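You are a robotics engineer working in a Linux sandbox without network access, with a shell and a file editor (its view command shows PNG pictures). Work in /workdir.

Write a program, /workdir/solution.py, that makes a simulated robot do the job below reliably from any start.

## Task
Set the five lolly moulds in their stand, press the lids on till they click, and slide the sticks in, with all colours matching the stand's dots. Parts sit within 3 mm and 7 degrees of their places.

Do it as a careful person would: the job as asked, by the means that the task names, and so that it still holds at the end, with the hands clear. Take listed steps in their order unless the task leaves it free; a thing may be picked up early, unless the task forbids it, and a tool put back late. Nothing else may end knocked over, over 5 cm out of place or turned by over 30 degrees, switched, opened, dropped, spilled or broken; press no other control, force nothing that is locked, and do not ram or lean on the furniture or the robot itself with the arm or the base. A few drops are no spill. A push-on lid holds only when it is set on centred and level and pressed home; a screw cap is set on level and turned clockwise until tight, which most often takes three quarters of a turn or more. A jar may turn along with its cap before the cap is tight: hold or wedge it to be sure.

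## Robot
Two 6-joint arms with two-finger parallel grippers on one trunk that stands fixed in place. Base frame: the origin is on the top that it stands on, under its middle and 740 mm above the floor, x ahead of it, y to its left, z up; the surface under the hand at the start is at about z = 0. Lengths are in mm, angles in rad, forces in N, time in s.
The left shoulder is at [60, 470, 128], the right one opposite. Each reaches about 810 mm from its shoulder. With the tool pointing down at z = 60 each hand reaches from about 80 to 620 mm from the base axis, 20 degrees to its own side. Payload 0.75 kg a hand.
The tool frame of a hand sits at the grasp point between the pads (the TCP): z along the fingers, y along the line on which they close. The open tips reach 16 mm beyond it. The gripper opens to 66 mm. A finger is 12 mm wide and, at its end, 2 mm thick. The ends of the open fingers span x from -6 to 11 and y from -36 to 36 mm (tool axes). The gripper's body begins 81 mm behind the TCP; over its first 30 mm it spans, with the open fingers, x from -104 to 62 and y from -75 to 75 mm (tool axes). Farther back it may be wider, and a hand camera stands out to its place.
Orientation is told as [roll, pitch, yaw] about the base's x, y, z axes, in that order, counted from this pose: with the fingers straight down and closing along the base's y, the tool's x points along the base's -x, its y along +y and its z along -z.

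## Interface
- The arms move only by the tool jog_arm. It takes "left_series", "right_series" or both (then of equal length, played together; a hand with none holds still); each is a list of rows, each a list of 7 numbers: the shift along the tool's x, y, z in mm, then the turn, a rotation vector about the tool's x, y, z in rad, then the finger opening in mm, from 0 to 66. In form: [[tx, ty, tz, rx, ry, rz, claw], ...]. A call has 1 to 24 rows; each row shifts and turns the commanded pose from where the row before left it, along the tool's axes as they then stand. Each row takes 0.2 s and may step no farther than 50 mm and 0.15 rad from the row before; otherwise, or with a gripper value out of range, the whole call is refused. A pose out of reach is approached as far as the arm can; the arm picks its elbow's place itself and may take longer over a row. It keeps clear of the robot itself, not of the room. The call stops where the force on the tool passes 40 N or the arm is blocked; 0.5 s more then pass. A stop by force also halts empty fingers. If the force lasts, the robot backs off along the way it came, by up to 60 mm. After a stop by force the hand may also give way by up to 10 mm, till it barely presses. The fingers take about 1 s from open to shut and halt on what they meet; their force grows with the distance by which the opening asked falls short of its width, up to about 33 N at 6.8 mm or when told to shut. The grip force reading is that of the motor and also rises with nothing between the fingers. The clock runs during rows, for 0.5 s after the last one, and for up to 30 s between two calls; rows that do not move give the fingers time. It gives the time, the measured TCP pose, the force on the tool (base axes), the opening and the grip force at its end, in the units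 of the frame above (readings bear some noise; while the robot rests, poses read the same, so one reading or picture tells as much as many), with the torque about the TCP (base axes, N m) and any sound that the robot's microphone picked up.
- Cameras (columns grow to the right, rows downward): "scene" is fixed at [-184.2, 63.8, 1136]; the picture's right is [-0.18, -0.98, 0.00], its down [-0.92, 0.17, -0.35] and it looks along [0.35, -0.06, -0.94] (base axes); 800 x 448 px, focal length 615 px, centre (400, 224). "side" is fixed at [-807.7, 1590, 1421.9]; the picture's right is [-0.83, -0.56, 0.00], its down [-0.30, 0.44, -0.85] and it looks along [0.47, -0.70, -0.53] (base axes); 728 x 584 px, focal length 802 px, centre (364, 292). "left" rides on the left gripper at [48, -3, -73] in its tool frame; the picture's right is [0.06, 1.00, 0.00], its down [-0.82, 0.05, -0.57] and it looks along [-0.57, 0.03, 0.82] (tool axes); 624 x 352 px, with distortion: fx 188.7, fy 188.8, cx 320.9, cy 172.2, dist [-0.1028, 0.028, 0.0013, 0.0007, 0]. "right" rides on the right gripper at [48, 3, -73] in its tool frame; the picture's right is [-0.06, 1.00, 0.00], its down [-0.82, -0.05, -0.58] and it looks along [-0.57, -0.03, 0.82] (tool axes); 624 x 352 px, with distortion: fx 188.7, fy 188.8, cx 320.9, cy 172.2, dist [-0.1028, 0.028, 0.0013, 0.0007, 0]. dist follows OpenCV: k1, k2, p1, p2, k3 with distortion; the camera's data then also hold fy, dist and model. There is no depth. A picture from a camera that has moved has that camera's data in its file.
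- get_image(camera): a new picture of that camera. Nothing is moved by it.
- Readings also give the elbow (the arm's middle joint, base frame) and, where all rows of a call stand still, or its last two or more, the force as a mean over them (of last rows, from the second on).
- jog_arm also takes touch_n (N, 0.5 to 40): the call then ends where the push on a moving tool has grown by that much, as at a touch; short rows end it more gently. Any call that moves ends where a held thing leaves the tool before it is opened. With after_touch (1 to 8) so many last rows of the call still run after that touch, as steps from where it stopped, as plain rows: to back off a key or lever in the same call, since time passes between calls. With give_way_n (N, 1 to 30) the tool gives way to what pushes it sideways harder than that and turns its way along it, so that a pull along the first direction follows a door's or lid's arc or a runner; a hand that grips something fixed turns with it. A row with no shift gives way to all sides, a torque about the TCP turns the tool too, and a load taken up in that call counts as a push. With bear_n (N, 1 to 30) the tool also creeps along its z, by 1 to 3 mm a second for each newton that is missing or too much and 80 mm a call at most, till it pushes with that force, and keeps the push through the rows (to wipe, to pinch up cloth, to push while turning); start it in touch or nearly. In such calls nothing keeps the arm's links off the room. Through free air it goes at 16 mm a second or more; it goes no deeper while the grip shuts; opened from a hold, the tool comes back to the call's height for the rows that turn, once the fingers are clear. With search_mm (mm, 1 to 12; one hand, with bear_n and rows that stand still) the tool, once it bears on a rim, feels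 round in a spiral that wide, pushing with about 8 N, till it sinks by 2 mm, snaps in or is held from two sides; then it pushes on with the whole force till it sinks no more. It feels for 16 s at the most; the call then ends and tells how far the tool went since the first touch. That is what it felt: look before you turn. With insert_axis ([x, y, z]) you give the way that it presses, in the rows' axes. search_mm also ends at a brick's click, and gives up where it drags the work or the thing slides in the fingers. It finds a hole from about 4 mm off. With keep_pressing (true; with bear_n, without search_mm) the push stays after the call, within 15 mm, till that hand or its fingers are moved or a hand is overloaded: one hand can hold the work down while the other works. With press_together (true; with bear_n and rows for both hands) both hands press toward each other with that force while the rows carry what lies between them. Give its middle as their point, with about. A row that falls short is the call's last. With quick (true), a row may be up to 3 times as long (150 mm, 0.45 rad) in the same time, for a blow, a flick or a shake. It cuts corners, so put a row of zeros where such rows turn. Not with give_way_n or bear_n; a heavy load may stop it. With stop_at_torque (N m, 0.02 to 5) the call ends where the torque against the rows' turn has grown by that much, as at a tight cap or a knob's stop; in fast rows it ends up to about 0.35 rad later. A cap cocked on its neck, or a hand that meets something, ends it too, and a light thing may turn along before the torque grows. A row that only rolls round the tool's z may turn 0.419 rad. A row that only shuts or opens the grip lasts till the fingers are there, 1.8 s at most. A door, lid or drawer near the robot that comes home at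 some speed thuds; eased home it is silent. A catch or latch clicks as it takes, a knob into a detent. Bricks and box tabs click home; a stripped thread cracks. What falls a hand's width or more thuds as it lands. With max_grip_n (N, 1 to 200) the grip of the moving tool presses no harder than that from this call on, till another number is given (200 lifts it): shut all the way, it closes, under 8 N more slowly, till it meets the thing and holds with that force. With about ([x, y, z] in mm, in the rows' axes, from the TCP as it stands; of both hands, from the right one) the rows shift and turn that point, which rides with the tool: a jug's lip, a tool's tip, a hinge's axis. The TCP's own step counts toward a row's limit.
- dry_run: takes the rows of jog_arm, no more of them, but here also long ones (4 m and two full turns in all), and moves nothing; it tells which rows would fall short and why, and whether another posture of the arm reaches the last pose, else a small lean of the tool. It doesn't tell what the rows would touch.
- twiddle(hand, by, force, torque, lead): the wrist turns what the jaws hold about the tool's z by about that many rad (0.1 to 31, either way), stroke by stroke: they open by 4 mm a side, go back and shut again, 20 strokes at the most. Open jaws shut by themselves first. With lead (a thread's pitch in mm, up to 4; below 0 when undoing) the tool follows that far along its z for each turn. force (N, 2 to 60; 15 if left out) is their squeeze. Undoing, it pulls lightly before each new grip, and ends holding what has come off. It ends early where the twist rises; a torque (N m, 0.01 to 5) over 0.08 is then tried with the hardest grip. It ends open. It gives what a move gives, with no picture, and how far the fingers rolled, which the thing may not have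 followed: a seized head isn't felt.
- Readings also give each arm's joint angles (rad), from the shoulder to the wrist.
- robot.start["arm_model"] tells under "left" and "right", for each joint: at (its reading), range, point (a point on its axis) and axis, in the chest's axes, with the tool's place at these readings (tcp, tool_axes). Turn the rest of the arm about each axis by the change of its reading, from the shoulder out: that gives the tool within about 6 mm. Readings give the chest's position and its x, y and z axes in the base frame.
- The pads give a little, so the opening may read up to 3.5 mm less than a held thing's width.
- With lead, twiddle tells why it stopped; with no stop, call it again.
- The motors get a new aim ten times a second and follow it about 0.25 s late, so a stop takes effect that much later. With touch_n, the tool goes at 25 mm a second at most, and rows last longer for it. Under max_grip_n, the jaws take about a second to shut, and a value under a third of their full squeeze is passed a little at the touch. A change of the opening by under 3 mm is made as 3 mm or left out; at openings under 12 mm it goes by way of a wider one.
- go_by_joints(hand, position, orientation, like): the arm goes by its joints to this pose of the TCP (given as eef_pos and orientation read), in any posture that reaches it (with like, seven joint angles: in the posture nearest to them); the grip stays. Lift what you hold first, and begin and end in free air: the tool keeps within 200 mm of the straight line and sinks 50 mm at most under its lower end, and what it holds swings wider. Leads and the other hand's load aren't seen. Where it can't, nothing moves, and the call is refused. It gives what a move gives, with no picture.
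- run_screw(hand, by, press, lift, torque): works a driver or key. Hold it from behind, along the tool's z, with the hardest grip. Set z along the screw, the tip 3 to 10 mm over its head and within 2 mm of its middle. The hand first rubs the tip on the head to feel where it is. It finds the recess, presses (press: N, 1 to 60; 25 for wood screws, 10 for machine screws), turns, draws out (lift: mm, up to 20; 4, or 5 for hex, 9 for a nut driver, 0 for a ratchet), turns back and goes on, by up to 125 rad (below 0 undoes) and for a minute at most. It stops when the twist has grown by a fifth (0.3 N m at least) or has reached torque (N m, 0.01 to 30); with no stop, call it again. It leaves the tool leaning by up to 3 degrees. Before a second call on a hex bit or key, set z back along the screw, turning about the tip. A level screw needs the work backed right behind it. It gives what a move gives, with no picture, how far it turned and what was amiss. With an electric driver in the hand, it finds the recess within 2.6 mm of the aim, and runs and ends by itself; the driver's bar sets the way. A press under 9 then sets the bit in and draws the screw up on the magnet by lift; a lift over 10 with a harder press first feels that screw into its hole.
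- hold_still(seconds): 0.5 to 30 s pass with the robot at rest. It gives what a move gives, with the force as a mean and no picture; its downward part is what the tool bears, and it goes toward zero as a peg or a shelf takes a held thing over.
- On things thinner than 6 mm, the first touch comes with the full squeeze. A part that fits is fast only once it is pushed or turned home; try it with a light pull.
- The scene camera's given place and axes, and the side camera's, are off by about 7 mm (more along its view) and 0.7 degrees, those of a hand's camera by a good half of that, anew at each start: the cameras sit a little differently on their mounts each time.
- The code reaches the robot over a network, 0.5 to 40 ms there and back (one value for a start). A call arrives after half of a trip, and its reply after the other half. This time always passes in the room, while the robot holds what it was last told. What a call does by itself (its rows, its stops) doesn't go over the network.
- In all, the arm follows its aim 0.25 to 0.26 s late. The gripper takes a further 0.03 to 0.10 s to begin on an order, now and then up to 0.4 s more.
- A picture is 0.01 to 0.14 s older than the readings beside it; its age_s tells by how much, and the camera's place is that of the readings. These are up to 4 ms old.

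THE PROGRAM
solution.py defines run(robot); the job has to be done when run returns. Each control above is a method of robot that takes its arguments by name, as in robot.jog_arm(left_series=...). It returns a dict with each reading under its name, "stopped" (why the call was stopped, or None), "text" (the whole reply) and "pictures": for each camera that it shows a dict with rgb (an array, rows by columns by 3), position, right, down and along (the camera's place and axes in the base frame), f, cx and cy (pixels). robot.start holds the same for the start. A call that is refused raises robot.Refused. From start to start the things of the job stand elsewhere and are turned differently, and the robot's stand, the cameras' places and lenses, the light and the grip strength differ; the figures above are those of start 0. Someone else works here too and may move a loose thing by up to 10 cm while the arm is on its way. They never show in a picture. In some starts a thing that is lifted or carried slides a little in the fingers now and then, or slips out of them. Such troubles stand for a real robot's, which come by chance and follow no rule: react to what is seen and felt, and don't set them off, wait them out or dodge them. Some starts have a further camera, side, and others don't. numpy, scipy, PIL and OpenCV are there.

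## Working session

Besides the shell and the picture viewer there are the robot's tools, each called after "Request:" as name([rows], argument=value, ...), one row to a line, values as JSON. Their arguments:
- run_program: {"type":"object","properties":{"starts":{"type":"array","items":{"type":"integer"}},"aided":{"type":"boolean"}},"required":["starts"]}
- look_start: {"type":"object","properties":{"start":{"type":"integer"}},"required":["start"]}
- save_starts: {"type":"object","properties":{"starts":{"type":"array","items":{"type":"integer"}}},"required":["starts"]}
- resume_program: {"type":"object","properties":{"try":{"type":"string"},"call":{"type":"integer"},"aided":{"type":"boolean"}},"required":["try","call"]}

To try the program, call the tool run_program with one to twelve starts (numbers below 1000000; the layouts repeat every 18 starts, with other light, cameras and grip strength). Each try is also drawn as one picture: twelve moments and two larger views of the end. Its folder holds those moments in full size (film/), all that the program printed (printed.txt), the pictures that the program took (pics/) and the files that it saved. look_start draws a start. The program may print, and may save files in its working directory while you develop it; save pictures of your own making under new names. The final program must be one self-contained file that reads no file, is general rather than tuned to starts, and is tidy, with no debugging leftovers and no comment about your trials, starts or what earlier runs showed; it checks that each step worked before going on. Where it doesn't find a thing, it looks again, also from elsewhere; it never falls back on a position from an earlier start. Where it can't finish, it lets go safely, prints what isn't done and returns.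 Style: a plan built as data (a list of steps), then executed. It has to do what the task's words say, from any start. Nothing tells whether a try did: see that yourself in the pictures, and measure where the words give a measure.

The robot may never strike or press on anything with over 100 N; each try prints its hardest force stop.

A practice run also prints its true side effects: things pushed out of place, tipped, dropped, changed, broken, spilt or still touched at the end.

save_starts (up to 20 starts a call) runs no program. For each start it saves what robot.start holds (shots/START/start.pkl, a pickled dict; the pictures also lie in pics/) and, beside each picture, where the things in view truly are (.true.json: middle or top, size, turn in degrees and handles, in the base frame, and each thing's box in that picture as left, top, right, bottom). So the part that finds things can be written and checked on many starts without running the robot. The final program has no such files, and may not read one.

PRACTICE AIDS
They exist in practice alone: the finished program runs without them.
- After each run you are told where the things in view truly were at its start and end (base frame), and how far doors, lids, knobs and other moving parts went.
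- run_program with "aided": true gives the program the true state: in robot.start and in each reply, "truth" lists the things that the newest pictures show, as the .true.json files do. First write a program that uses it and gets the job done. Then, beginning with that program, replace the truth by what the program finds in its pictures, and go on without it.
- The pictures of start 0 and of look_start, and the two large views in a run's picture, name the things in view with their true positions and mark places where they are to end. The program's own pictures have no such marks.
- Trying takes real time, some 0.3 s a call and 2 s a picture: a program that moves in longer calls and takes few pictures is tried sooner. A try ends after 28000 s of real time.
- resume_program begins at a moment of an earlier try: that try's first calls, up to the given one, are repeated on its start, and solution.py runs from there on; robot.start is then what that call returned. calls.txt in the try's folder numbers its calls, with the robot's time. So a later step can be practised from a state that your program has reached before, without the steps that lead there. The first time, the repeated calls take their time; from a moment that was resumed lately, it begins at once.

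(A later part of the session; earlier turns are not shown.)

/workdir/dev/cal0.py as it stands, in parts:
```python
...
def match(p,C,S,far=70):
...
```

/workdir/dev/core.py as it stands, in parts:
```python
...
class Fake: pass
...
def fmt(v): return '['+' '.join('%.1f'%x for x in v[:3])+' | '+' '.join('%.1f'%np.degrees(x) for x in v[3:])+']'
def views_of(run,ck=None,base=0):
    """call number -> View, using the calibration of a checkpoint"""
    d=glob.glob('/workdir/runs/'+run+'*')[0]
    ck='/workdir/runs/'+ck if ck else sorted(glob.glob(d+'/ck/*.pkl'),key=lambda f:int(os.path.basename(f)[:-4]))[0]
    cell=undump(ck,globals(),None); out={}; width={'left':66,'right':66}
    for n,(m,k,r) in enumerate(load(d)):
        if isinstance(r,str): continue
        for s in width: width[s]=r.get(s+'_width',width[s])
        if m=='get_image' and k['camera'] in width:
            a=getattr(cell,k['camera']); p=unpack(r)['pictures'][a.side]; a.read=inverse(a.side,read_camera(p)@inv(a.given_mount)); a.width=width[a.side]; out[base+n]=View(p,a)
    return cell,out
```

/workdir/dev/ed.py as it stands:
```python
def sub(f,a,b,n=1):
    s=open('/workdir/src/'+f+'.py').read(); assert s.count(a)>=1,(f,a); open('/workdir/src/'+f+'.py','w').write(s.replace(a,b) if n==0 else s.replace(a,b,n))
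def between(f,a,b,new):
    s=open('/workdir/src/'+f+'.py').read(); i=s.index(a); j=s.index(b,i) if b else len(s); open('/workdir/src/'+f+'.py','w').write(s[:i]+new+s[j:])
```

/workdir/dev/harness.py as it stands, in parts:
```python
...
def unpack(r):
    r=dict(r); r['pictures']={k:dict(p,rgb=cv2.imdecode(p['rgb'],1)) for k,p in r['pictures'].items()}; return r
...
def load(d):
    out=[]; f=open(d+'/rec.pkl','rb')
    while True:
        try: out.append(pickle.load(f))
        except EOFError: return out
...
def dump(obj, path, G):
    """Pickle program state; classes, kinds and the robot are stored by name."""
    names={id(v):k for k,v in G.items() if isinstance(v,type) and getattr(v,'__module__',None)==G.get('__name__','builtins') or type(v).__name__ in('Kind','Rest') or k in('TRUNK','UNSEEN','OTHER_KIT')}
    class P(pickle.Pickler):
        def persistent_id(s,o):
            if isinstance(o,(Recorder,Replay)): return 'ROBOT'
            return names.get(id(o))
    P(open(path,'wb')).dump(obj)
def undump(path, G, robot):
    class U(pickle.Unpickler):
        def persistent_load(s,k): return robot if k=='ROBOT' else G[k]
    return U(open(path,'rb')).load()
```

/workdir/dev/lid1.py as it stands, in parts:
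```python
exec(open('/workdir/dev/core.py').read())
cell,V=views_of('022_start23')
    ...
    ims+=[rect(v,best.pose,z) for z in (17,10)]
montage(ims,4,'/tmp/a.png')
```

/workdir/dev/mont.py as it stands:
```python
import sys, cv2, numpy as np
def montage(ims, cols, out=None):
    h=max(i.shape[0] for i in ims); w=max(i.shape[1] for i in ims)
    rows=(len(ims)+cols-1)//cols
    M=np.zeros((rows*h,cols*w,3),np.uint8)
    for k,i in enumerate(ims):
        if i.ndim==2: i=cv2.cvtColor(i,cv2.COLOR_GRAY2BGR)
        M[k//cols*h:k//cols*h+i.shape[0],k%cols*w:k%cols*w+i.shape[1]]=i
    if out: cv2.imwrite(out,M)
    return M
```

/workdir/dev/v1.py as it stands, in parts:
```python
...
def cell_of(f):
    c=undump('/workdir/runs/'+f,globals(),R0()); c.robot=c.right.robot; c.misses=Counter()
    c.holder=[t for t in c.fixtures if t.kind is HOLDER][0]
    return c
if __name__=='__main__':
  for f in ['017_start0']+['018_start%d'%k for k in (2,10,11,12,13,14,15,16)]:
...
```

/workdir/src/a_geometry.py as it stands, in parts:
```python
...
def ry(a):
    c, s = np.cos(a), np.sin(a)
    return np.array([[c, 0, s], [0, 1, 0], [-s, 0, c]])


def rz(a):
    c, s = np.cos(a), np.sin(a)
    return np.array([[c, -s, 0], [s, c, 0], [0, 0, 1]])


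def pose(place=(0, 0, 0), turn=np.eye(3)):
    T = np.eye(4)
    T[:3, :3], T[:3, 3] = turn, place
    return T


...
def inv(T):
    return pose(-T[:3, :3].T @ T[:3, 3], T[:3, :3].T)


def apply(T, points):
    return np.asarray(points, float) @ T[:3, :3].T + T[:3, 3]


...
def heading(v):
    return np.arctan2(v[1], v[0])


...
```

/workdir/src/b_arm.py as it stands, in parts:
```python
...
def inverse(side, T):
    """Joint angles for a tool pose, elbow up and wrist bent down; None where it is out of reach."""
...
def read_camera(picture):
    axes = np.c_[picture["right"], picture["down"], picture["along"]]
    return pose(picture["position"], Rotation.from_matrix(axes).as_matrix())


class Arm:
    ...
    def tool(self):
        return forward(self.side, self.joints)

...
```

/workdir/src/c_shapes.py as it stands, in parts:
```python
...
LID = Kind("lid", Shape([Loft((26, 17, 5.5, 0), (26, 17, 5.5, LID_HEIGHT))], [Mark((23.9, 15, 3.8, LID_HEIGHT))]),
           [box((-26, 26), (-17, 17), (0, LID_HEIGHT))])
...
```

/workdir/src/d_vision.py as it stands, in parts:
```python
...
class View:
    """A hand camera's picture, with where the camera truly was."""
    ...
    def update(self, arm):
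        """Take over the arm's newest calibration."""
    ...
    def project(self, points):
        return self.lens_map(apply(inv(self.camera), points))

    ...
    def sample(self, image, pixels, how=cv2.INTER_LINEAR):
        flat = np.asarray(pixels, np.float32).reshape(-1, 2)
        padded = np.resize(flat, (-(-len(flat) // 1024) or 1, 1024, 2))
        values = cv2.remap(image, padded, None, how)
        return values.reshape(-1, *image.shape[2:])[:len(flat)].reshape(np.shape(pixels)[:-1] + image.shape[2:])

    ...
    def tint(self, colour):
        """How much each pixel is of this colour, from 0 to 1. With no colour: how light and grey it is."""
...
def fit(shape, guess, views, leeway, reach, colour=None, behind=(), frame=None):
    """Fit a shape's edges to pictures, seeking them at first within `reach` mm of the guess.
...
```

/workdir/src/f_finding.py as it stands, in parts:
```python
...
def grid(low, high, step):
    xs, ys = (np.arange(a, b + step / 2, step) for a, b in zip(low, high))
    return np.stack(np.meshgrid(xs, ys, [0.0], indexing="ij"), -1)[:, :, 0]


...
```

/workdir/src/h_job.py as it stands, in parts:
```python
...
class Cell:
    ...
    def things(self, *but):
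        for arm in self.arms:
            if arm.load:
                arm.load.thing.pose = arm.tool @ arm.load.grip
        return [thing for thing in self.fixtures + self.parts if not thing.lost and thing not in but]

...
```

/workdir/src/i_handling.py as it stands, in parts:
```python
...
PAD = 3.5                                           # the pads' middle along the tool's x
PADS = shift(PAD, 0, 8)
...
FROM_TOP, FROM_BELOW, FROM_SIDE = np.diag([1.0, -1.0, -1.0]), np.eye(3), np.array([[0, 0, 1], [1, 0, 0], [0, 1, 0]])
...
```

```bash
cat /tmp/bash_jobs.1000/708c03b876b5/rc 2>/dev/null; cat /tmp/bash_jobs.1000/708c03b876b5/stderr; ps aux | grep lid2 | head; free -g; cat /tmp/o1.txt /tmp/o2.txt
```

```text
0
agent     6022  0.0  0.0   4320  2652 ?        S    13:14   0:00 grep lid2
               total        used        free      shared  buff/cache   available
Mem:               3           0           3           0           0           3
Swap:              0           0           0
020_start17 322 right red 0 0.90 [45. -5. 91.] zmin 7 top 11 under 22 vis 1.0
020_start17 337 right red 0 0.90 [49. -5. 89.] zmin 7 top 11 under 21 vis 1.0
020_start17 365 right orange 1 0.73 [ -6. -44.  94.] zmin 10 top 49 under 41 vis 1.0
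020_start17 392 right yellow 0 0.92 [45. -5. 91.] zmin 7 top 12 under 28 vis 1.0
020_start17 422 right green 0 0.91 [44. -5. 94.] zmin 6 top 5 under 12 vis 1.0
020_start17 449 right blue 0 0.87 [42. -5. 92.] zmin 7 top 3 under 13 vis 1.0
021_start33 395 right red 0 0.94 [55. -3. 85.] zmin 7 top 7 under 13 vis 1.0
021_start33 421 right orange 1 0.98 [ -3. -29.  96.] zmin 7 top 19 under 30 vis 1.0
021_start33 444 right yellow 0 0.97 [27. -2. 97.] zmin 6 top 4 under 12 vis 1.0
021_start33 471 right green 0 0.87 [41. -2. 89.] zmin 6 top 3 under 10 vis 1.0
021_start33 496 right blue 1 0.62 [ -2. -16. 115.] zmin 16 top 57 under 54 vis 1.0
021_start33 508 right blue 1 0.67 [ -3. -91.  56.] zmin 10 top 66 under 14 vis 1.0
021_start33 512 right blue 1 0.54 [ -1.  -4. 105.] zmin 16 top 8 under 8 vis 1.0
021_start33 530 left blue 1 0.66 [  3. -76.  55.] zmin 3 top 116 under 96 vis 1.0
021_start33 544 right blue 0 0.87 [44. -2. 89.] zmin 6 top 3 under 14 vis 1.0
021_start21 341 right red 0 0.85 [45. -1. 87.] zmin 7 top 9 under 18 vis 1.0
021_start21 371 right orange 0 0.74 [55.  1. 84.] zmin 8 top 10 under 15 vis 1.0
021_start21 399 right yellow 1 0.95 [ -1. -44.  87.] zmin 11 top 57 under 45 vis 1.0
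021_start21 427 right green 0 0.83 [41. -2. 88.] zmin 7 top 4 under 10 vis 1.0
021_start21 454 right blue 0 0.86 [43. -2. 87.] zmin 7 top 4 under 11 vis 1.0
020_start29 354 right red 1 0.81 [ -4. -54.  97.] zmin 7 top 8 under 31 vis 1.0
020_start29 411 right orange 0 0.94 [68. -2. 88.] zmin 7 top 8 under 18 vis 1.0
020_start29 429 right orange 0 0.94 [68. -3. 87.] zmin 7 top 10 under 21 vis 1.0
020_start29 457 right yellow 0 0.90 [54. -2. 96.] zmin 7 top 12 under 30 vis 1.0
020_start29 472 right yellow 0 0.91 [63. -2. 89.] zmin 7 top 16 under 37 vis 1.0
020_start29 498 right green 0 0.86 [55. -2. 94.] zmin 7 top 6 under 11 vis 1.0
020_start29 527 right blue 0 0.84 [55. -2. 95.] zmin 7 top 6 under 14 vis 1.0
```

```bash
cd /workdir; python3 - <<'EOF'
exec(open('/workdir/dev/ed.py').read())
s=open('dev/core.py').read()
i=s.index('def views_of')
s=s[:i]+'''def records(d):
    f=open(d+'/rec.pkl','rb')
    while True:
        try: yield pickle.load(f)
        except EOFError: return
class Views(dict):
    def __getitem__(s,n):
        a,r,w=dict.__getitem__(s,n); p=unpack(r)['pictures'][a.side]; a.read=inverse(a.side,read_camera(p)@inv(a.given_mount)); a.width=w; return View(p,a)
def views_of(run,ck=None,base=0):
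    """call number -> View (made on demand), using the calibration of a checkpoint"""
    d=glob.glob('/workdir/runs/'+run+'*')[0]
    ck='/workdir/runs/'+ck if ck else sorted(glob.glob(d+'/ck/*.pkl'),key=lambda f:int(os.path.basename(f)[:-4]))[0]
    cell=undump(ck,globals(),None); out=Views(); width={'left':66,'right':66}
    for n,(m,k,r) in enumerate(records(d)):
        if isinstance(r,str): continue
        for s in width: width[s]=r.get(s+'_width',width[s])
        if m=='get_image' and k['camera'] in width: out[base+n]=(getattr(cell,k['camera']),r,width[k['camera']])
    return cell,out
'''
open('dev/core.py','w').write(s)
EOF
rm -f /tmp/v23.pkl /tmp/held_*.pkl; df -h /tmp /workdir | cat; du -sh runs
cat > dev/lid2.py <<'EOF'
exec(open('/workdir/dev/core.py').read())
import re
out=[]
for run in sys.argv[1:]:
    cell,V=views_of(run); d=glob.glob('/workdir/runs/'+run+'*')[0]; seen={}
    for l in open(d+'/log.txt'):
        m=re.match(r'(\d+) fit measure_hold (\w+) m ([\d.]+) n (\d+) .* at \[(.*)\]',l)
        if m and m[2]!='None' and int(m[1]) in V and dict.get(V,int(m[1]))[2]>25:
            n=int(m[1])
            if n not in seen or float(m[3])>seen[n][0]: seen[n]=(float(m[3]),m[2],np.array(m[5].split(),float))
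    for n,(m,c,p) in seen.items():
        v=V[n]; q=0 if v.width<42 else 1
        fs=[fit(LID.shape,v.tool@pose((PAD,0,19),ry(t)@FROM_TOP@rz(q*np.pi/2)),[v],[4,1.5,4,.015,.12,.015],12,c,frame=v.tool@PADS) for t in (0,-.3,.3)]
        r=max(fs,key=lambda r:r.match); a,rec,w=dict.get(V,n)
        out.append(dict(run=run,n=n,pic=rec['pictures'][v.side],arm=dict(side=a.side,read=a.read,width=w,offsets=a.offsets,mount=a.mount,white=a.white),T=r.pose,match=r.match,colour=c,q=q))
    del V,cell
pickle.dump(out,open('/workdir/dev/held.pkl','wb')); print(len(out))
EOF
time timeout 500 python3 dev/lid2.py 022_start23 022_start24 021_start19 020_start17 021_start33 021_start21 021_start22 020_start29 020_start33 020_start22
```

```text
Filesystem      Size  Used Avail Use% Mounted on
/dev/vda        252G  6.0G   76G   8% /
/dev/vda        252G  6.0G   76G   8% /
4.4G	runs
99
real	0m14.712s
user	0m13.651s
sys	0m0.660s
```

```bash
cd /workdir; cat > dev/lid3.py <<'EOF'
exec(open('/workdir/dev/core.py').read())
H=pickle.load(open('/workdir/dev/held.pkl','rb'))
def view(h):
    a=Fake(); a.__dict__.update(h['arm']); return View(dict(h['pic'],rgb=cv2.imdecode(h['pic']['rgb'],1)),a)
def rect(view,T,z,k=7):
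    g=grid((-13,-9),(13,9),1/k)+[0,0,z]
    im=view.sample(view.raw,view.project(apply(T,g)),cv2.INTER_CUBIC).transpose(1,0,2)[::-1,:,::-1].copy()
    return im
if __name__=='__main__':
  ims=[]
  for h in H:
    if h['match']<.7: continue
    v=view(h); im=rect(v,h['T'],9)
    for z,c in ((6.5,(0,255,0)),(11.5,(255,255,0))):
        eye=apply(inv(h['T']),v.eye); p=np.array([(-5.7,-1.7,z),(5.7,-1.7,z),(5.7,1.7,z),(-5.7,1.7,z)]); p=p+(eye-p)*(9-z)/(eye[2]-z)
        for u in p: cv2.circle(im,(int((u[0]+13)*7),int((9-u[1])*7)),1,c,-1)
    cv2.putText(im,'%s %d %.2f'%(h['run'][-2:],h['n'],h['match']),(2,12),0,.4,(255,255,255),1); ims.append(im)
  montage(ims,10,'/tmp/a.png')
EOF
python3 dev/lid3.py
```

```text
(no output)
```

View /tmp/a.png

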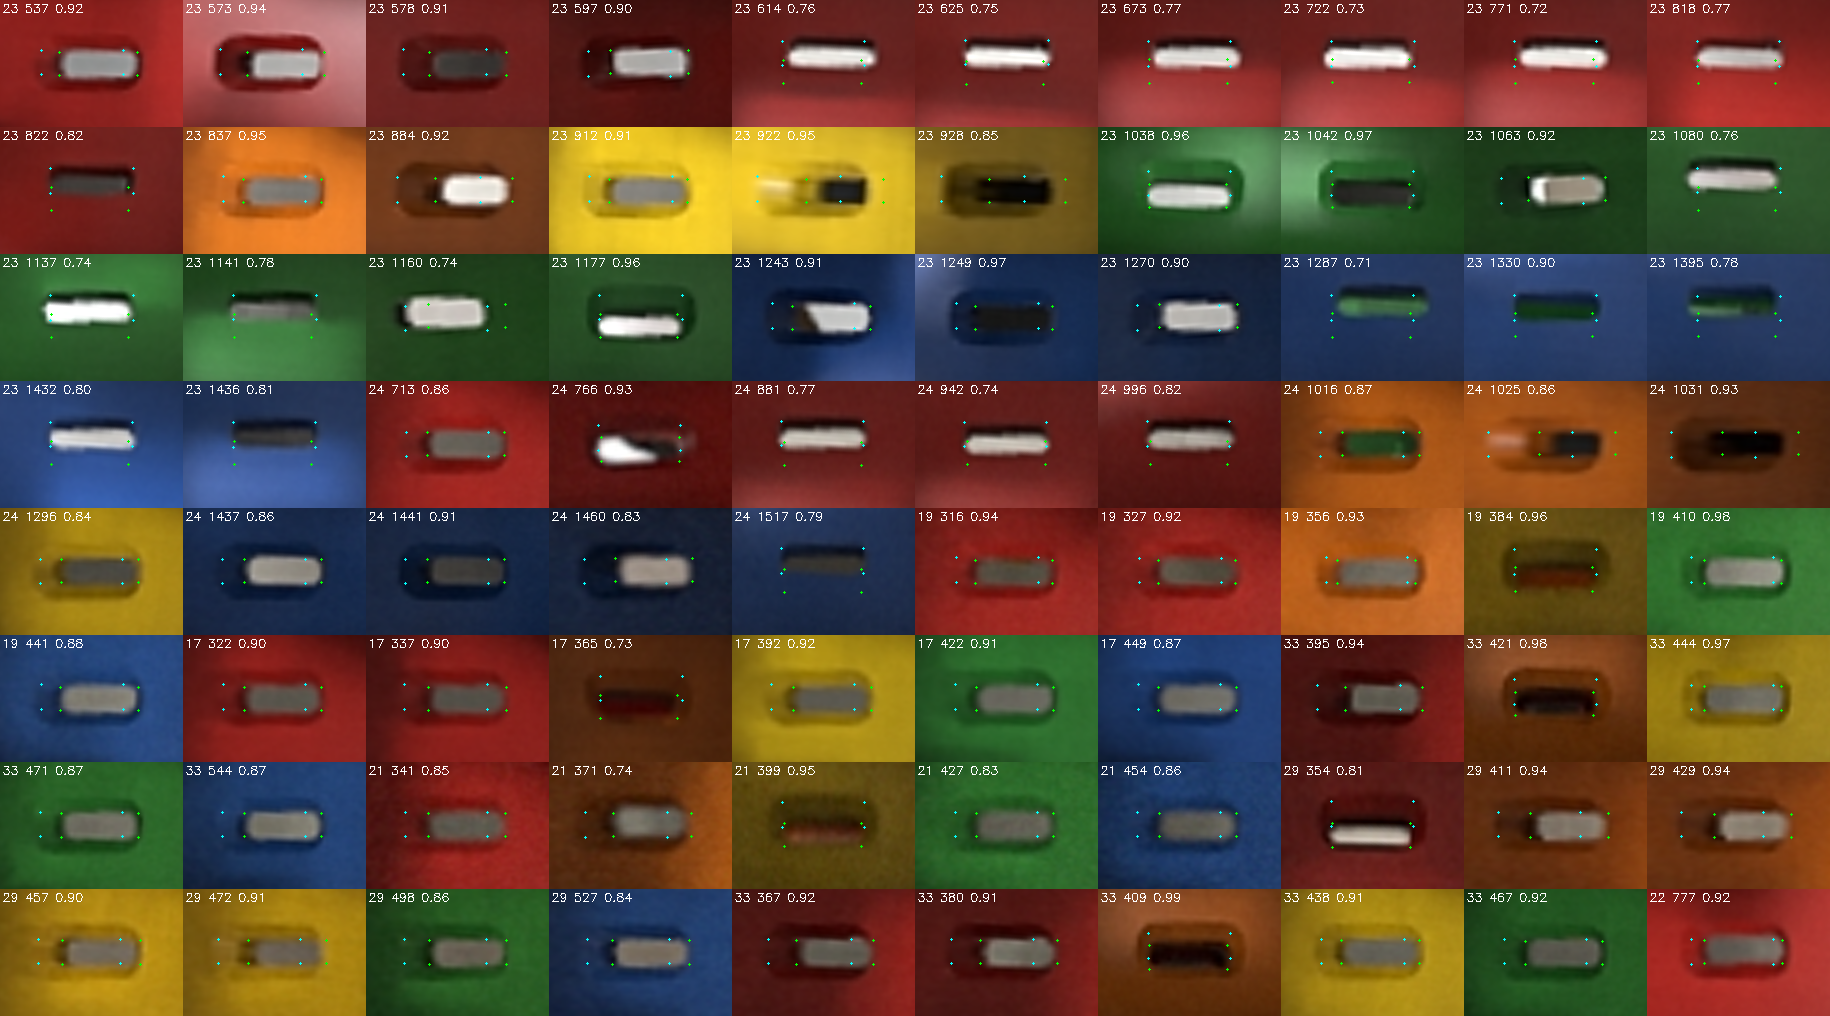

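```bash
cd /workdir; cat > dev/lid4.py <<'EOF'
exec(open('/workdir/dev/lid3.py').read().split("if __name__")[0])
U={('23',n) for n in (614,625,673,722,771,818,822,1080,1137,1141,1160,1287,1330,1395,1432,1436)}|{('24',n) for n in (881,942,996,1517)}
SL=grid((-5,-1),(5,1),.5).reshape(-1,3)
R=[]
for h in H:
    if h['match']<.7: continue
    v=view(h); T=h['T']; u=(h['run'][-2:],h['n']) in U
    t=[v.sample(v.tint(h['colour']),v.project(apply(T,SL+[0,0,z]))).mean() for z in (6,12)]
    R.append((t[0]-t[1],u,h['run'][-2:],h['n'],h['q'],np.round(t,2)))
for r in sorted(R,key=lambda r:r[0]): print('%.2f'%r[0],*r[1:],end=' | ')
EOF
python3 dev/lid4.py
```

```text
-0.78 False 21 399 1 [0.09 0.87] | -0.76 False 29 354 1 [0.03 0.79] | -0.63 False 19 384 1 [0.12 0.75] | -0.56 False 17 365 1 [0.3  0.86] | -0.42 False 33 421 1 [0.31 0.73] | -0.41 False 33 409 1 [0.33 0.74] | -0.39 False 23 884 0 [0.05 0.44] | -0.37 False 23 1177 1 [0.   0.38] | -0.34 False 29 472 0 [0.14 0.47] | -0.33 False 29 411 0 [0.06 0.39] | -0.32 False 29 429 0 [0.07 0.39] | -0.31 False 23 928 0 [0.41 0.72] | -0.28 False 29 457 0 [0.09 0.37] | -0.28 False 24 1031 0 [0.39 0.67] | -0.28 False 24 1025 0 [0.51 0.79] | -0.27 False 23 573 0 [0.02 0.29] | -0.27 False 33 380 0 [0.04 0.31] | -0.27 False 24 1460 0 [0.01 0.28] | -0.27 False 23 837 0 [0.07 0.33] | -0.26 False 23 578 0 [0.07 0.33] | -0.25 False 17 392 0 [0.1  0.35] | -0.25 False 33 367 0 [0.05 0.3 ] | -0.25 False 23 912 0 [0.07 0.32] | -0.25 False 24 1016 0 [0.03 0.28] | -0.25 False 24 1296 0 [0.06 0.32] | -0.25 False 24 766 1 [0.06 0.31] | -0.25 False 23 1038 1 [0.   0.25] | -0.24 False 23 922 0 [0.58 0.82] | -0.24 False 33 438 0 [0.05 0.29] | -0.23 False 17 337 0 [0.07 0.3 ] | -0.23 False 23 1042 1 [0.08 0.31] | -0.23 False 17 322 0 [0.06 0.29] | -0.23 False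 33 395 0 [0.05 0.28] | -0.23 False 21 371 0 [0.08 0.31] | -0.22 False 24 713 0 [0.03 0.25] | -0.21 False 29 527 0 [0.03 0.24] | -0.21 False 33 544 0 [0.01 0.22] | -0.21 False 21 341 0 [0.05 0.25] | -0.20 False 23 597 0 [0.   0.21] | -0.20 False 17 449 0 [0.01 0.21] | -0.19 False 19 316 0 [0.04 0.24] | -0.19 False 21 454 0 [0.02 0.21] | -0.19 False 19 327 0 [0.05 0.24] | -0.18 False 24 1437 0 [0.   0.18] | -0.18 False 19 441 0 [0.01 0.19] | -0.18 False 23 537 0 [0.01 0.18] | -0.17 False 19 356 0 [0.04 0.21] | -0.17 False 24 1441 0 [0.01 0.18] | -0.16 False 33 444 0 [0.01 0.18] | -0.16 False 29 498 0 [0.02 0.18] | -0.15 False 22 777 0 [0.04 0.19] | -0.15 False 33 467 0 [0.01 0.16] | -0.15 False 17 422 0 [0.01 0.16] | -0.15 False 33 471 0 [0.01 0.15] | -0.15 False 23 1270 0 [0.   0.15] | -0.14 False 21 427 0 [0.01 0.15] | -0.13 False 23 1249 0 [0.04 0.17] | -0.11 False 23 1063 0 [0.01 0.12] | -0.11 False 23 1243 0 [0.   0.11] | -0.08 False 19 410 0 [0.   0.08] | 0.10 True 24 942 1 [0.4  0.29] | 0.13 True 23 1160 0 [0.14 0.01] | 0.32 True 23 1137 1 [0.35 0.03] | 0.40 True 23 1141 1 [0.46 0.06] | 0.42 True 23 1330 1 [0.66 0.24] | 0.46 True 23 1080 1 [0.46 0.01] | 0.50 True 23 822 1 [0.78 0.28] | 0.52 True 23 722 1 [0.57 0.05] | 0.53 True 24 1517 1 [0.66 0.13] | 0.53 True 23 1436 1 [0.65 0.12] | 0.53 True 23 1395 1 [0.67 0.14] | 0.55 True 23 1432 1 [0.65 0.09] | 0.56 True 24 996 1 [0.67 0.11] | 0.56 True 23 614 1 [0.63 0.07] | 0.58 True 24 881 1 [0.67 0.09] | 0.58 True 23 625 1 [0.68 0.1 ] | 0.59 True 23 673 1 [0.65 0.05] | 0.61 True 23 818 1 [0.74 0.14] | 0.63 True 23 771 1 [0.68 0.05] | 0.65 True 23 1287 1 [0.74 0.09] | 
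```

```bash
cd /workdir; awk '$1>=900 && $1<=1000' runs/022_start23/log.txt | grep -v "fit measure_hold" | cut -c1-200 | head -50; echo; awk '$1>=900 && $1<=935' runs/022_start23/log.txt | grep "fit measure_hold" | cut -c1-200 | head -30; echo ------; awk '$1>=1010 && $1<=1360' runs/022_start24/log.txt | grep -v "fit measure_hold"| cut -c1-200 | head -120
```

```text
900 == ckpt set lid 3 on its mould t=1329
904 fit locate yellow m 0.91 n 176 [-0.3 -0.7 1.0 | 0.0 0.0 -0.2] at [ 228.3 -498.8    1.6]
906 fit locate yellow m 0.97 n 180 [0.2 -0.1 -0.5 | 0.1 -0.2 -0.0] at [ 228.5 -498.9    1.1]
907 settle right 0 [-0.2 0.1 -1.7 | 0.1 0.4 0.1]
908 grip right 0 {'max_grip_n': 18.0} -> 33.7 15.9 None
912 fit locate_stand None m 1.00 n 115 [0.5 -0.1 -0.4 | -0.0 -0.0 -0.2] at [ 361.2 -217.1   -0.1]
912 fit locate_seated None m 0.80 n 84 [0.2 0.6 -0.7 | 0.0 -0.0 -0.0] at [ 361.4 -216.5   98.3]
914 DROP yellow lid right at [ 362. -216.  119.]
916 grip right 0 {} -> 33.1 16.1 None
917 settle right 0 [0.3 0.1 -1.3 | -0.0 -0.1 -0.1]
918 SOUND heard: snap
922 fit locate_stand None m 0.51 n 119 [-2.4 2.2 0.5 | -0.0 0.0 0.1] at [ 358.8 -214.9    0.4]
922 fit locate_seated None m 0.43 n 88 [0.5 -1.0 -0.5 | 0.0 -0.0 0.4] at [ 361.7 -218.1   98.5]
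925 fit locate_stand None m 0.84 n 229 [0.1 0.0 -0.5 | -0.0 0.0 0.0] at [ 361.3 -217.2   -0.5]
928 fit locate_stand None m 0.77 n 86 [0.0 -0.8 0.6 | -0.0 -0.0 0.2] at [ 361.3 -218.     0.2]
928 fit locate_seated None m 0.40 n 37 [-3.7 2.6 -0.9 | 0.0 0.1 0.7] at [ 357.6 -215.4   98.3]
930 TROUBLE set lid 3 on its mould Trouble('the right arm is held up') ['set_lid', 'place', '<genexpr>', 'insert', 'settle1', 'settle']
938 == ckpt recovered
947 TROUBLE set lid 3 on its mould Trouble('the yellow lid is not seen in the fingers') ['set_lid', 'place', '<genexpr>', 'insert', 'look_at_hold']
955 == ckpt recovered
964 TROUBLE set lid 3 on its mould Trouble('the yellow lid is not seen in the fingers') ['set_lid', 'place', '<genexpr>', 'insert', 'look_at_hold']
970 == ckpt recovered
979 TROUBLE set lid 3 on its mould Trouble('the yellow lid is not seen in the fingers') ['set_lid', 'place', '<genexpr>', 'insert', 'look_at_hold']
985 == ckpt recovered
992 grip right 42.9 {} -> 43.0 0.0 None
993 NOTDONE set lid 3 on its mould
993 == ckpt set lid 4 on its mould t=1463
997 fit locate green m 0.90 n 176 [0.8 -0.6 -0.8 | -0.0 -0.0 -0.2] at [ 218.7 -172.6    0.7]
999 fit locate green m 0.96 n 181 [0.2 -0.2 -0.8 | -0.1 0.1 0.4] at [ 218.9 -172.8   -0.1]
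1000 settle right 0 [-0.9 1.1 0.1 | 0.0 -0.4 -0.4]

912 fit measure_hold yellow m 0.91 n 147 [0.5 -0.4 0.3 | -0.2 0.6 0.1] at [ 405.2 -215.8  129.6]
922 fit measure_hold yellow m 0.41 n 138 [3.7 0.0 -1.9 | -0.0 -8.0 -0.1] at [ 398.1 -214.9  137.3]
922 fit measure_hold yellow m 0.52 n 163 [3.0 0.1 2.4 | 0.3 10.5 0.2] at [ 393.  -215.   123.4]
922 fit measure_hold yellow m 0.26 n 114 [3.1 -0.6 -0.5 | -0.1 2.0 0.1] at [ 400.2 -215.5  136.2]
922 fit measure_hold yellow m 0.48 n 144 [1.0 -0.0 10.5 | -0.1 9.9 0.1] at [ 398.6 -215.   115. ]
922 fit measure_hold yellow m 0.95 n 147 [0.9 0.0 8.1 | 0.1 12.3 0.1] at [ 393.4 -215.   128.9]
922 fit measure_hold yellow m 0.95 n 147 [-1.3 0.0 -1.6 | 0.2 12.2 0.1] at [ 393.5 -215.   128.7]
922 fit measure_hold yellow m 0.35 n 106 [4.3 0.1 -4.9 | -0.1 1.8 0.0] at [ 402.3 -214.8  142. ]
922 fit measure_hold yellow m 0.44 n 135 [3.4 1.4 9.8 | -0.5 -1.5 0.4] at [ 403.7 -213.5  117.6]
922 fit measure_hold yellow m 0.94 n 147 [0.9 0.0 8.2 | 0.2 -4.9 0.1] at [ 393.5 -215.   128.8]
922 fit measure_hold yellow m 0.95 n 147 [1.7 0.0 -1.8 | 0.2 -5.0 0.1] at [ 393.5 -215.   128.8]
922 fit measure_hold yellow m 0.41 n 146 [3.5 -0.2 -0.6 | 0.5 -8.1 -0.0] at [ 398.3 -213.3  136.1]
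922 fit measure_hold yellow m 0.39 n 136 [3.7 -0.2 -1.9 | -0.4 -8.0 -0.1] at [ 398.1 -217.   137.6]
928 fit measure_hold yellow m 0.86 n 148 [0.2 -0.0 0.1 | -0.0 -1.0 -0.1] at [ 398.2 -216.9  164.9]
------
1011 settle right 4 [-0.7 0.6 1.9 | -0.2 -0.3 0.1]
1012 grip right 0 {'max_grip_n': 18.0} -> 33.8 16.0 None
1016 fit locate_stand None m 0.98 n 128 [-0.1 0.2 -0.6 | 0.0 -0.0 0.0] at [ 353.7 -219.5   -0. ]
1016 fit locate_seated None m 0.94 n 91 [-0.6 -0.1 -0.6 | -0.0 -0.0 0.2] at [ 353.5 -169.7   98.3]
1017 DROP orange lid right at [ 352. -168.  126.]
1019 grip right 0 {} -> 33.4 15.5 None
1020 settle right 0 [-0.0 0.3 -0.8 | 0.1 -0.2 -0.1]
1021 SOUND heard: snap
1025 fit locate_stand None m 0.49 n 131 [-3.8 -2.1 -2.8 | 0.0 0.0 -0.0] at [ 349.9 -221.6   -2.8]
1025 fit locate_seated None m 0.32 n 81 [-0.8 2.1 -0.3 | 0.0 -0.0 0.6] at [ 353.3 -167.4   98.6]
1028 fit locate_stand None m 0.90 n 245 [-0.0 -0.0 -0.1 | 0.0 0.0 -0.0] at [ 353.4 -219.9   -0.1]
1031 fit locate_stand None m 0.80 n 125 [0.5 0.2 0.2 | -0.0 -0.0 -0.1] at [ 353.9 -219.6    0.1]
1031 fit locate_seated None m 0.58 n 33 [-4.0 -0.8 -0.8 | -0.0 0.1 -0.1] at [ 350.4 -170.4   98.3]
1035 settle right 2 [0.4 0.3 -1.0 | -0.0 -0.2 0.1]
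1037 grip right 38.0 {} -> 38.0 0.0 None
1039 fit locate_stand None m 0.95 n 186 [-0.5 0.0 0.1 | -0.0 -0.0 0.1] at [ 353.4 -219.6    0.3]
1039 fit locate_seated orange m 0.34 n 188 [-0.4 -0.1 1.9 | -0.0 -0.4 -1.2] at [ 352.7 -169.8   96.6]
1042 fit locate_stand None m 0.95 n 206 [0.2 -0.1 0.1 | 0.0 -0.0 -0.2] at [ 353.6 -219.7    0.4]
1042 fit locate_seated orange m 0.27 n 188 [-1.5 0.5 0.3 | -0.1 0.1 0.3] at [ 352.  -169.3   95.1]
1045 fit locate_stand None m 0.87 n 244 [-0.1 -0.2 -0.5 | 0.0 0.0 0.1] at [ 353.5 -219.9   -0.1]
1045 fit locate_seated orange m 0.18 n 196 [-2.2 0.6 0.2 | -0.2 -0.0 -2.2] at [ 351.2 -169.3   94.6]
1048 fit locate_stand None m 0.92 n 83 [-0.3 0.1 0.8 | 0.0 -0.0 -0.3] at [ 353.3 -219.8    0.7]
1048 fit locate_seated orange m 0.21 n 208 [-1.0 -0.7 -0.1 | 0.1 0.1 1.5] at [ 352.4 -170.6   95.2]
1048 TROUBLE set lid 2 on its mould Trouble('the orange lid is not in its seat') ['set_lid', 'place']
1054 == ckpt recovered
1057 fit locate_stand None m 0.89 n 219 [0.2 0.3 -0.4 | 0.0 -0.0 0.3] at [ 353.5 -219.5    0.4]
1057 fit locate_seated orange m 0.28 n 188 [-1.3 0.5 0.5 | -0.1 0.1 0.3] at [ 352.  -169.2   95.4]
1060 fit locate_stand None m 0.82 n 265 [-0.0 -0.3 -0.3 | 0.0 0.0 0.1] at [ 353.4 -219.9    0.1]
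1060 fit locate_seated orange m 0.19 n 196 [-2.1 0.6 0.2 | -0.1 -0.0 -2.2] at [ 351.2 -169.4   94.7]
1063 fit locate_stand None m 0.85 n 106 [-0.1 -0.2 0.5 | 0.0 -0.0 -0.3] at [ 353.4 -220.1    0.6]
1063 fit locate_seated orange m 0.22 n 208 [-2.1 -0.4 -0.3 | -0.0 0.1 1.8] at [ 351.3 -170.5   94.8]
1106 fit look_closely orange m 0.00 n 0 [0.7 -2.9 0.7 | -4.4 -1.3 -0.7] at [ 497.4 -405.    18.1]
1106 fit look_closely orange m 0.47 n 177 [3.1 -0.9 0.2 | -2.7 -6.3 -0.2] at [ 485.9 -477.    79.1]
1146 fit look_closely orange m 0.64 n 211 [2.4 -1.4 -11.7 | -0.8 -4.1 -0.2] at [ 487.3 -470.3   66.2]
1204 fit look_closely orange m 0.46 n 189 [1.9 -1.2 2.5 | -8.5 -7.9 -0.6] at [ 494.4 -476.5   82.9]
1226 fit look_closely orange m 0.68 n 221 [1.1 2.0 -12.0 | -1.1 -1.3 -0.4] at [ 487.1 -461.6   66.3]
1226 TROUBLE set lid 2 on its mould Trouble('there is no way to grip the orange lid') ['set_lid', 'place', 'fetch', 'pick', 'choose_grip']
1232 == ckpt recovered
1232 TROUBLE set lid 2 on its mould Trouble('there is no way to grip the orange lid') ['set_lid', 'place', 'fetch', 'pick', 'choose_grip']
1236 == ckpt recovered
1236 TROUBLE set lid 2 on its mould Trouble('there is no way to grip the orange lid') ['set_lid', 'place', 'fetch', 'pick', 'choose_grip']
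1240 == ckpt recovered
1240 NOTDONE set lid 2 on its mould
1240 == ckpt set lid 3 on its mould t=1784
1244 fit locate yellow m 0.91 n 175 [0.6 0.2 2.1 | 0.1 0.2 0.6] at [ 230.6 -266.7    1.2]
1246 fit locate yellow m 0.96 n 180 [-0.1 0.1 -0.5 | 0.1 0.2 0.0] at [ 230.4 -266.5    0.8]
1247 settle right 0 [1.0 0.4 -0.2 | 0.1 0.1 -0.3]
1248 grip right 0 {'max_grip_n': 18.0} -> 33.8 17.0 None
1251 DROP yellow lid right at [ 325. -228.  165.]
1253 TROUBLE set lid 3 on its mould Trouble('the held thing left the fingers') ['set_lid', 'place', '<genexpr>', 'insert', 'travel', 'fol1', 'grip1', 'grip', 'send']
1255 grip right 30 {} -> 30.0 0.0 None
1260 == ckpt recovered
1263 fit locate_stand None m 0.93 n 176 [0.3 0.3 -0.4 | 0.0 -0.0 0.1] at [ 353.6 -219.8    0.2]
1263 fit locate_seated yellow m 0.08 n 189 [-0.1 -1.4 -0.0 | 0.1 -0.0 -0.2] at [ 354.  -221.    94.7]
1266 fit locate_stand None m 0.80 n 293 [-0.2 0.1 0.1 | -0.0 0.0 0.2] at [ 353.4 -219.7    0.3]
1266 fit locate_seated yellow m 0.20 n 193 [2.7 -0.6 0.4 | 0.1 0.1 0.3] at [ 356.6 -220.    95.2]
1269 fit locate_stand None m 0.74 n 130 [0.1 -0.1 0.8 | 0.0 -0.0 0.2] at [ 353.5 -219.8    1.1]
1269 fit locate_seated yellow m 0.17 n 193 [-1.8 2.0 -0.4 | -0.0 0.1 -0.8] at [ 352.3 -217.5   95.2]
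1284 fit look_closely yellow m 0.95 n 541 [0.0 -0.0 0.0 | -0.3 0.1 -0.1] at [ 226.6 -358.5    0.2]
1284 fit look_closely yellow m 0.91 n 319 [0.0 -0.0 0.0 | -0.6 0.1 -0.0] at [ 226.6 -358.3   17.3]
1288 fit locate yellow m 0.89 n 176 [-0.2 -0.4 0.8 | 0.2 -0.2 -0.1] at [ 226.4 -358.9    1. ]
1290 fit locate yellow m 1.00 n 181 [0.4 0.4 -0.6 | 0.1 0.0 0.1] at [ 226.8 -358.4    0.5]
1291 settle right 0 [0.9 0.1 -0.2 | -0.1 0.2 -0.2]
1292 grip right 0 {'max_grip_n': 18.0} -> 33.8 16.1 None
1296 fit locate_stand None m 0.83 n 128 [0.2 0.0 -1.4 | 0.0 -0.0 -0.2] at [ 353.7 -219.7   -0.3]
1296 fit locate_seated None m 0.93 n 87 [0.0 0.4 -0.5 | -0.0 -0.0 -0.2] at [ 353.7 -219.4   98.2]
1302 settle right 4 [1.0 -0.0 2.4 | 0.1 0.3 0.1]
1304 grip right 41.8 {} -> 41.4 0.0 None
1306 fit locate_stand None m 0.96 n 202 [-0.2 0.1 0.5 | 0.0 0.0 0.0] at [ 353.5 -219.7    0.2]
1306 fit locate_seated yellow m 0.96 n 179 [0.2 -1.2 1.0 | 0.1 -0.3 1.1] at [ 353.7 -220.5   95.7]
1306 == ckpt press lid 3 till it clicks t=1851
1309 settle right 0 [-0.9 -0.8 -1.3 | -0.1 -0.2 -0.2]
1311 SOUND heard: snap
1312 == ckpt set lid 4 on its mould t=1858
1316 fit locate green m 0.89 n 174 [0.8 1.3 0.4 | -0.3 -0.0 0.1] at [ 474.6 -183.3    0.7]
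1318 fit locate green m 0.94 n 181 [-0.1 0.0 -0.7 | 0.2 0.1 0.1] at [ 474.6 -183.2   -0.1]
1319 TROUBLE set lid 4 on its mould Trouble('the right arm is held up') ['set_lid', 'place', 'fetch', 'pick', 'settle1', 'settle']
1320 STOP right stopped (right hand): the force on the tool passed its limit at 40 N (the readings are from after the stop); the commanded pose is now the measured one
1320 STOP left stopped (right hand): the force on the tool passed its limit at 40 N (the readings are from after the stop); the commanded pose is now the measured one
1327 == ckpt recovered
1331 fit locate green m 0.85 n 177 [-9.7 -1.7 0.2 | 0.3 0.1 -5.0] at [ 464.8 -184.9    0.2]
1333 fit locate green m 0.94 n 181 [0.3 0.4 -0.2 | -0.1 -0.0 -0.0] at [ 465.1 -184.5   -0. ]
1337 TROUBLE set lid 4 on its mould Trouble('the right arm is held up') ['set_lid', 'place', 'fetch', 'pick', 'settle1', 'settle', 'nudge', 'learn']
1347 == ckpt recovered
1351 fit locate green m 0.94 n 176 [-0.6 -1.2 0.4 | -0.1 0.0 -0.6] at [ 464.4 -185.8    0.4]
1353 fit locate green m 0.96 n 180 [0.2 -0.2 -0.5 | -0.0 0.1 0.1] at [ 464.6 -186.    -0.1]
1357 TROUBLE set lid 4 on its mould Trouble('the right arm is held up') ['set_lid', 'place', 'fetch', 'pick', 'settle1', 'settle', 'nudge', 'learn']
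```

```bash
cd /workdir; for r in 022_start23 022_start24; do grep "fit look_closely" runs/$r/log.txt | awk '{k=$1; if(!(k in b)||$6>b[k]){b[k]=$6; l[k]=$0}} END{for(k in l) print l[k]}' | sort -n | cut -c1-130; done; awk '$1>=1440' runs/022_start23/log.txt | grep -v "fit measure_hold"| cut -c1-200 | head -60
```

```text
141 fit look_closely None m 0.84 n 633 [0.0 0.0 -0.0 | 0.3 -0.7 -0.1] at [365.1  34.   16. ]
226 fit look_closely None m 0.80 n 525 [0.0 0.0 0.0 | 0.1 -0.2 -0.0] at [235.3  14.6  26. ]
303 fit look_closely None m 0.82 n 561 [-0.0 0.0 0.1 | 1.5 0.1 -0.1] at [220.4  91.   17.9]
384 fit look_closely None m 0.87 n 637 [0.0 -0.0 -0.0 | -0.2 -0.2 0.0] at [203.   22.7  16.8]
462 fit look_closely None m 0.86 n 632 [-0.0 -0.0 0.0 | -0.1 0.1 0.0] at [154.8 -17.2  16.1]
525 fit look_closely red m 0.98 n 353 [0.0 0.0 0.0 | 0.2 -0.9 -0.0] at [ 532.7 -537.9   17. ]
563 fit look_closely red m 0.93 n 354 [0.1 0.0 -0.0 | 0.5 -0.7 0.0] at [ 476.2 -405.3   17.1]
871 fit look_closely orange m 0.94 n 591 [-0.0 -0.0 0.0 | 0.0 0.1 -0.0] at [ 450.3 -241.    -0.2]
1028 fit look_closely green m 0.92 n 321 [-0.0 0.0 -0.0 | 0.2 0.0 0.0] at [ 254.3 -174.8   16.1]
1127 fit look_closely green m 0.86 n 327 [-0.1 0.3 0.4 | -15.5 1.0 1.0] at [ 361.6 -260.7  110.7]
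1232 fit look_closely blue m 0.91 n 319 [0.0 -0.0 -0.0 | -0.1 0.0 0.0] at [ 331.5 -561.6   17.4]
1475 fit look_closely orange m 0.95 n 422 [-0.1 0.1 0.1 | -0.7 -0.0 -0.0] at [ 487.6 -422.1    6.5]
156 fit look_closely None m 0.84 n 578 [0.0 0.0 -0.1 | -1.3 -0.2 -0.1] at [391.1  51.   13.4]
243 fit look_closely None m 0.53 n 530 [-3.0 0.8 -11.8 | -5.2 1.6 -1.3] at [ 394.9 -143.1  103.4]
261 fit look_closely None m 0.44 n 278 [1.8 8.8 -1.1 | -4.7 3.0 -1.8] at [ 322.  -125.1  103.9]
278 fit look_closely None m 0.60 n 646 [-0.1 -1.3 -0.5 | -2.0 0.4 -0.4] at [427.3 320.2  83.2]
385 fit look_closely None m 0.94 n 611 [-0.0 0.0 -0.0 | 0.4 0.1 -0.0] at [235.4 -95.6  12.9]
467 fit look_closely None m 0.85 n 664 [0.1 0.1 0.1 | 0.5 -1.7 -0.1] at [288.4  99.9  13.7]
583 fit look_closely None m 0.91 n 706 [-2.4 2.3 11.9 | 18.9 2.2 2.7] at [414.9 205.8  12.2]
662 fit look_closely None m 0.85 n 679 [-0.0 0.0 -0.1 | -0.7 -1.4 -0.2] at [154.7  32.7  14. ]
749 fit look_closely red m 0.95 n 330 [0.1 -0.0 0.0 | -0.1 -2.5 0.2] at [452.4   1.8  15.9]
1106 fit look_closely orange m 0.47 n 177 [3.1 -0.9 0.2 | -2.7 -6.3 -0.2] at [ 485.9 -477.    79.1]
1146 fit look_closely orange m 0.64 n 211 [2.4 -1.4 -11.7 | -0.8 -4.1 -0.2] at [ 487.3 -470.3   66.2]
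1204 fit look_closely orange m 0.46 n 189 [1.9 -1.2 2.5 | -8.5 -7.9 -0.6] at [ 494.4 -476.5   82.9]
1226 fit look_closely orange m 0.68 n 221 [1.1 2.0 -12.0 | -1.1 -1.3 -0.4] at [ 487.1 -461.6   66.3]
1284 fit look_closely yellow m 0.95 n 541 [0.0 -0.0 0.0 | -0.3 0.1 -0.1] at [ 226.6 -358.5    0.2]
1421 fit look_closely blue m 0.95 n 340 [-0.1 0.1 0.0 | 0.5 0.6 -0.1] at [ 472.3 -284.8   16.2]
1443 fit locate orange m 1.00 n 60 [-1.7 -0.4 1.3 | -0.0 0.1 -0.7] at [ 408.1 -428.6  110.3]
1445 fit locate orange m 1.00 n 82 [-0.3 0.3 0.3 | 0.3 -0.1 2.9] at [ 407.8 -428.5  110.6]
1447 settle right 1 [-0.2 0.0 -0.5 | 0.1 -0.4 -0.0]
1448 grip right 0 {'max_grip_n': 18.0} -> 10.1 18.4 None
1451 DROP orange stick right at [ 415. -413.  169.]
1453 TROUBLE slide stick 2 in Trouble('the held thing left the fingers') ['slide_stick', 'place', '<genexpr>', 'insert', 'travel', 'fol1', 'grip1', 'grip', 'send']
1455 grip right 30 {} -> 30.0 0.1 None
1460 == ckpt recovered
1475 fit look_closely orange m 0.95 n 422 [-0.1 0.1 0.1 | -0.7 -0.0 -0.0] at [ 487.6 -422.1    6.5]
1475 fit look_closely orange m 0.68 n 200 [2.7 -2.3 -2.6 | 3.5 3.9 -0.6] at [ 452.  -392.1   -0.3]
1475 fit look_closely orange m 0.27 n 325 [0.3 -0.7 -0.7 | -1.6 0.9 5.3] at [ 449.  -375.3  108. ]
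1475 TROUBLE slide stick 2 in Trouble('there is no way to grip the orange stick') ['slide_stick', 'place', 'fetch', 'pick', 'choose_grip']
1481 == ckpt recovered
1481 TROUBLE slide stick 2 in Trouble('there is no way to grip the orange stick') ['slide_stick', 'place', 'fetch', 'pick', 'choose_grip']
1485 == ckpt recovered
1485 TROUBLE slide stick 2 in Trouble('there is no way to grip the orange stick') ['slide_stick', 'place', 'fetch', 'pick', 'choose_grip']
1489 == ckpt recovered
1489 NOTDONE slide stick 2 in
1489 == ckpt slide stick 4 in t=2139
1493 fit locate green m 0.99 n 67 [-1.5 -0.7 0.8 | 0.2 0.1 2.3] at [ 417.  -496.4  109.8]
1495 fit locate green m 0.99 n 77 [-1.2 -0.1 1.6 | -0.2 -0.3 -0.9] at [ 415.6 -496.4  111.4]
1496 settle right 0 [0.2 -0.2 0.1 | 0.1 0.2 -0.1]
1497 grip right 0 {'max_grip_n': 18.0} -> 10.1 18.3 None
1501 fit locate_stand None m 0.98 n 182 [0.6 0.1 -0.5 | 0.0 -0.0 0.0] at [ 361.5 -217.2   -0.3]
1501 fit locate_seated green m 0.80 n 154 [-0.8 0.4 0.4 | -0.0 -0.0 -1.0] at [ 360.9 -266.5   94.7]
1502 DROP green stick right at [ 362. -268.  209.]
1504 TROUBLE slide stick 4 in Trouble('the held thing left the fingers') ['slide_stick', 'place', '<genexpr>', 'insert', 'move', 'fol1', 'grip1', 'grip', 'send']
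1506 grip right 30 {} -> 30.0 0.1 None
1513 == ckpt recovered
1516 fit locate_stand None m 1.00 n 92 [0.3 -0.4 0.7 | -0.0 -0.0 -0.0] at [ 361.9 -217.5    0.4]
1516 fit locate_seated green m 0.54 n 62 [-0.6 0.2 -0.2 | -0.3 0.1 0.7] at [ 360.6 -266.7  148.7]
1519 fit locate_stand None m 1.00 n 237 [-0.0 0.1 0.1 | 0.0 -0.0 -0.1] at [ 361.8 -217.4    0.5]
1519 fit locate_seated green m 0.74 n 61 [-0.9 0.2 0.3 | -0.0 0.1 -0.7] at [ 360.3 -266.6  149.3]
1519 == ckpt draw the hands clear t=2162
```

```bash
cd /workdir; cat > dev/st1.py <<'EOF'
exec(open('/workdir/dev/v1.py').read().split("if __name__")[0])
c=cell_of('022_start23/ck/1481.pkl')
for t in c.things(): print(t,t.pose[:3,3].round(),np.degrees(heading(t.pose[:3,0])).round(), t.pose[:3,2].round(2))
_,V=views_of('022_start23'); ns=[n for n in V if 1450<n<1480]; print(ns)
montage([V[n].raw[:,:,::-1] for n in ns[-4:]],2,'/tmp/a.png')
EOF
python3 dev/st1.py
```

```text
trunk [0. 0. 0.] 0.0 [0. 0. 1.]
other work [0. 0. 0.] 0.0 [0. 0. 1.]
stand [ 361. -217.    0.] -0.0 [-0.  0.  1.]
card [ 588. -178.  136.] -7.0 [-0.86  0.1   0.49]
stick holder [ 418. -496.    0.] 7.0 [0. 0. 1.]
red stick [ 423. -529.  109.] 7.0 [0. 0. 1.]
orange stick [ 488. -422.    7.] -130.0 [ 0.77 -0.64  0.01]
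yellow stick [ 427. -563.  109.] 7.0 [0. 0. 1.]
green stick [ 418. -496.  109.] 7.0 [0. 0. 1.]
blue stick [ 414. -462.  109.] 7.0 [0. 0. 1.]
red lid [231.  -2.   2.] -0.0 [0.   0.21 0.98]
orange lid [ 362. -166.   95.] 0.0 [-0.  0.  1.]
yellow lid [230.  90.  -1.] -0.0 [-0. -0.  1.]
green lid [ 360. -267.   95.] -1.0 [-0.  0.  1.]
blue lid [350.  -0.  -0.] -0.0 [0. 0. 1.]
mould [ 361. -267.   99.] -0.0 [-0.  0.  1.]
mould [ 362. -116.   99.] -0.0 [-0.  0.  1.]
mould [ 361. -217.   99.] -0.0 [-0.  0.  1.]
mould [ 360. -316.   99.] -0.0 [-0.  0.  1.]
mould [ 361. -166.   99.] -0.0 [-0.  0.  1.]
[1463, 1466, 1469, 1472, 1475]
```

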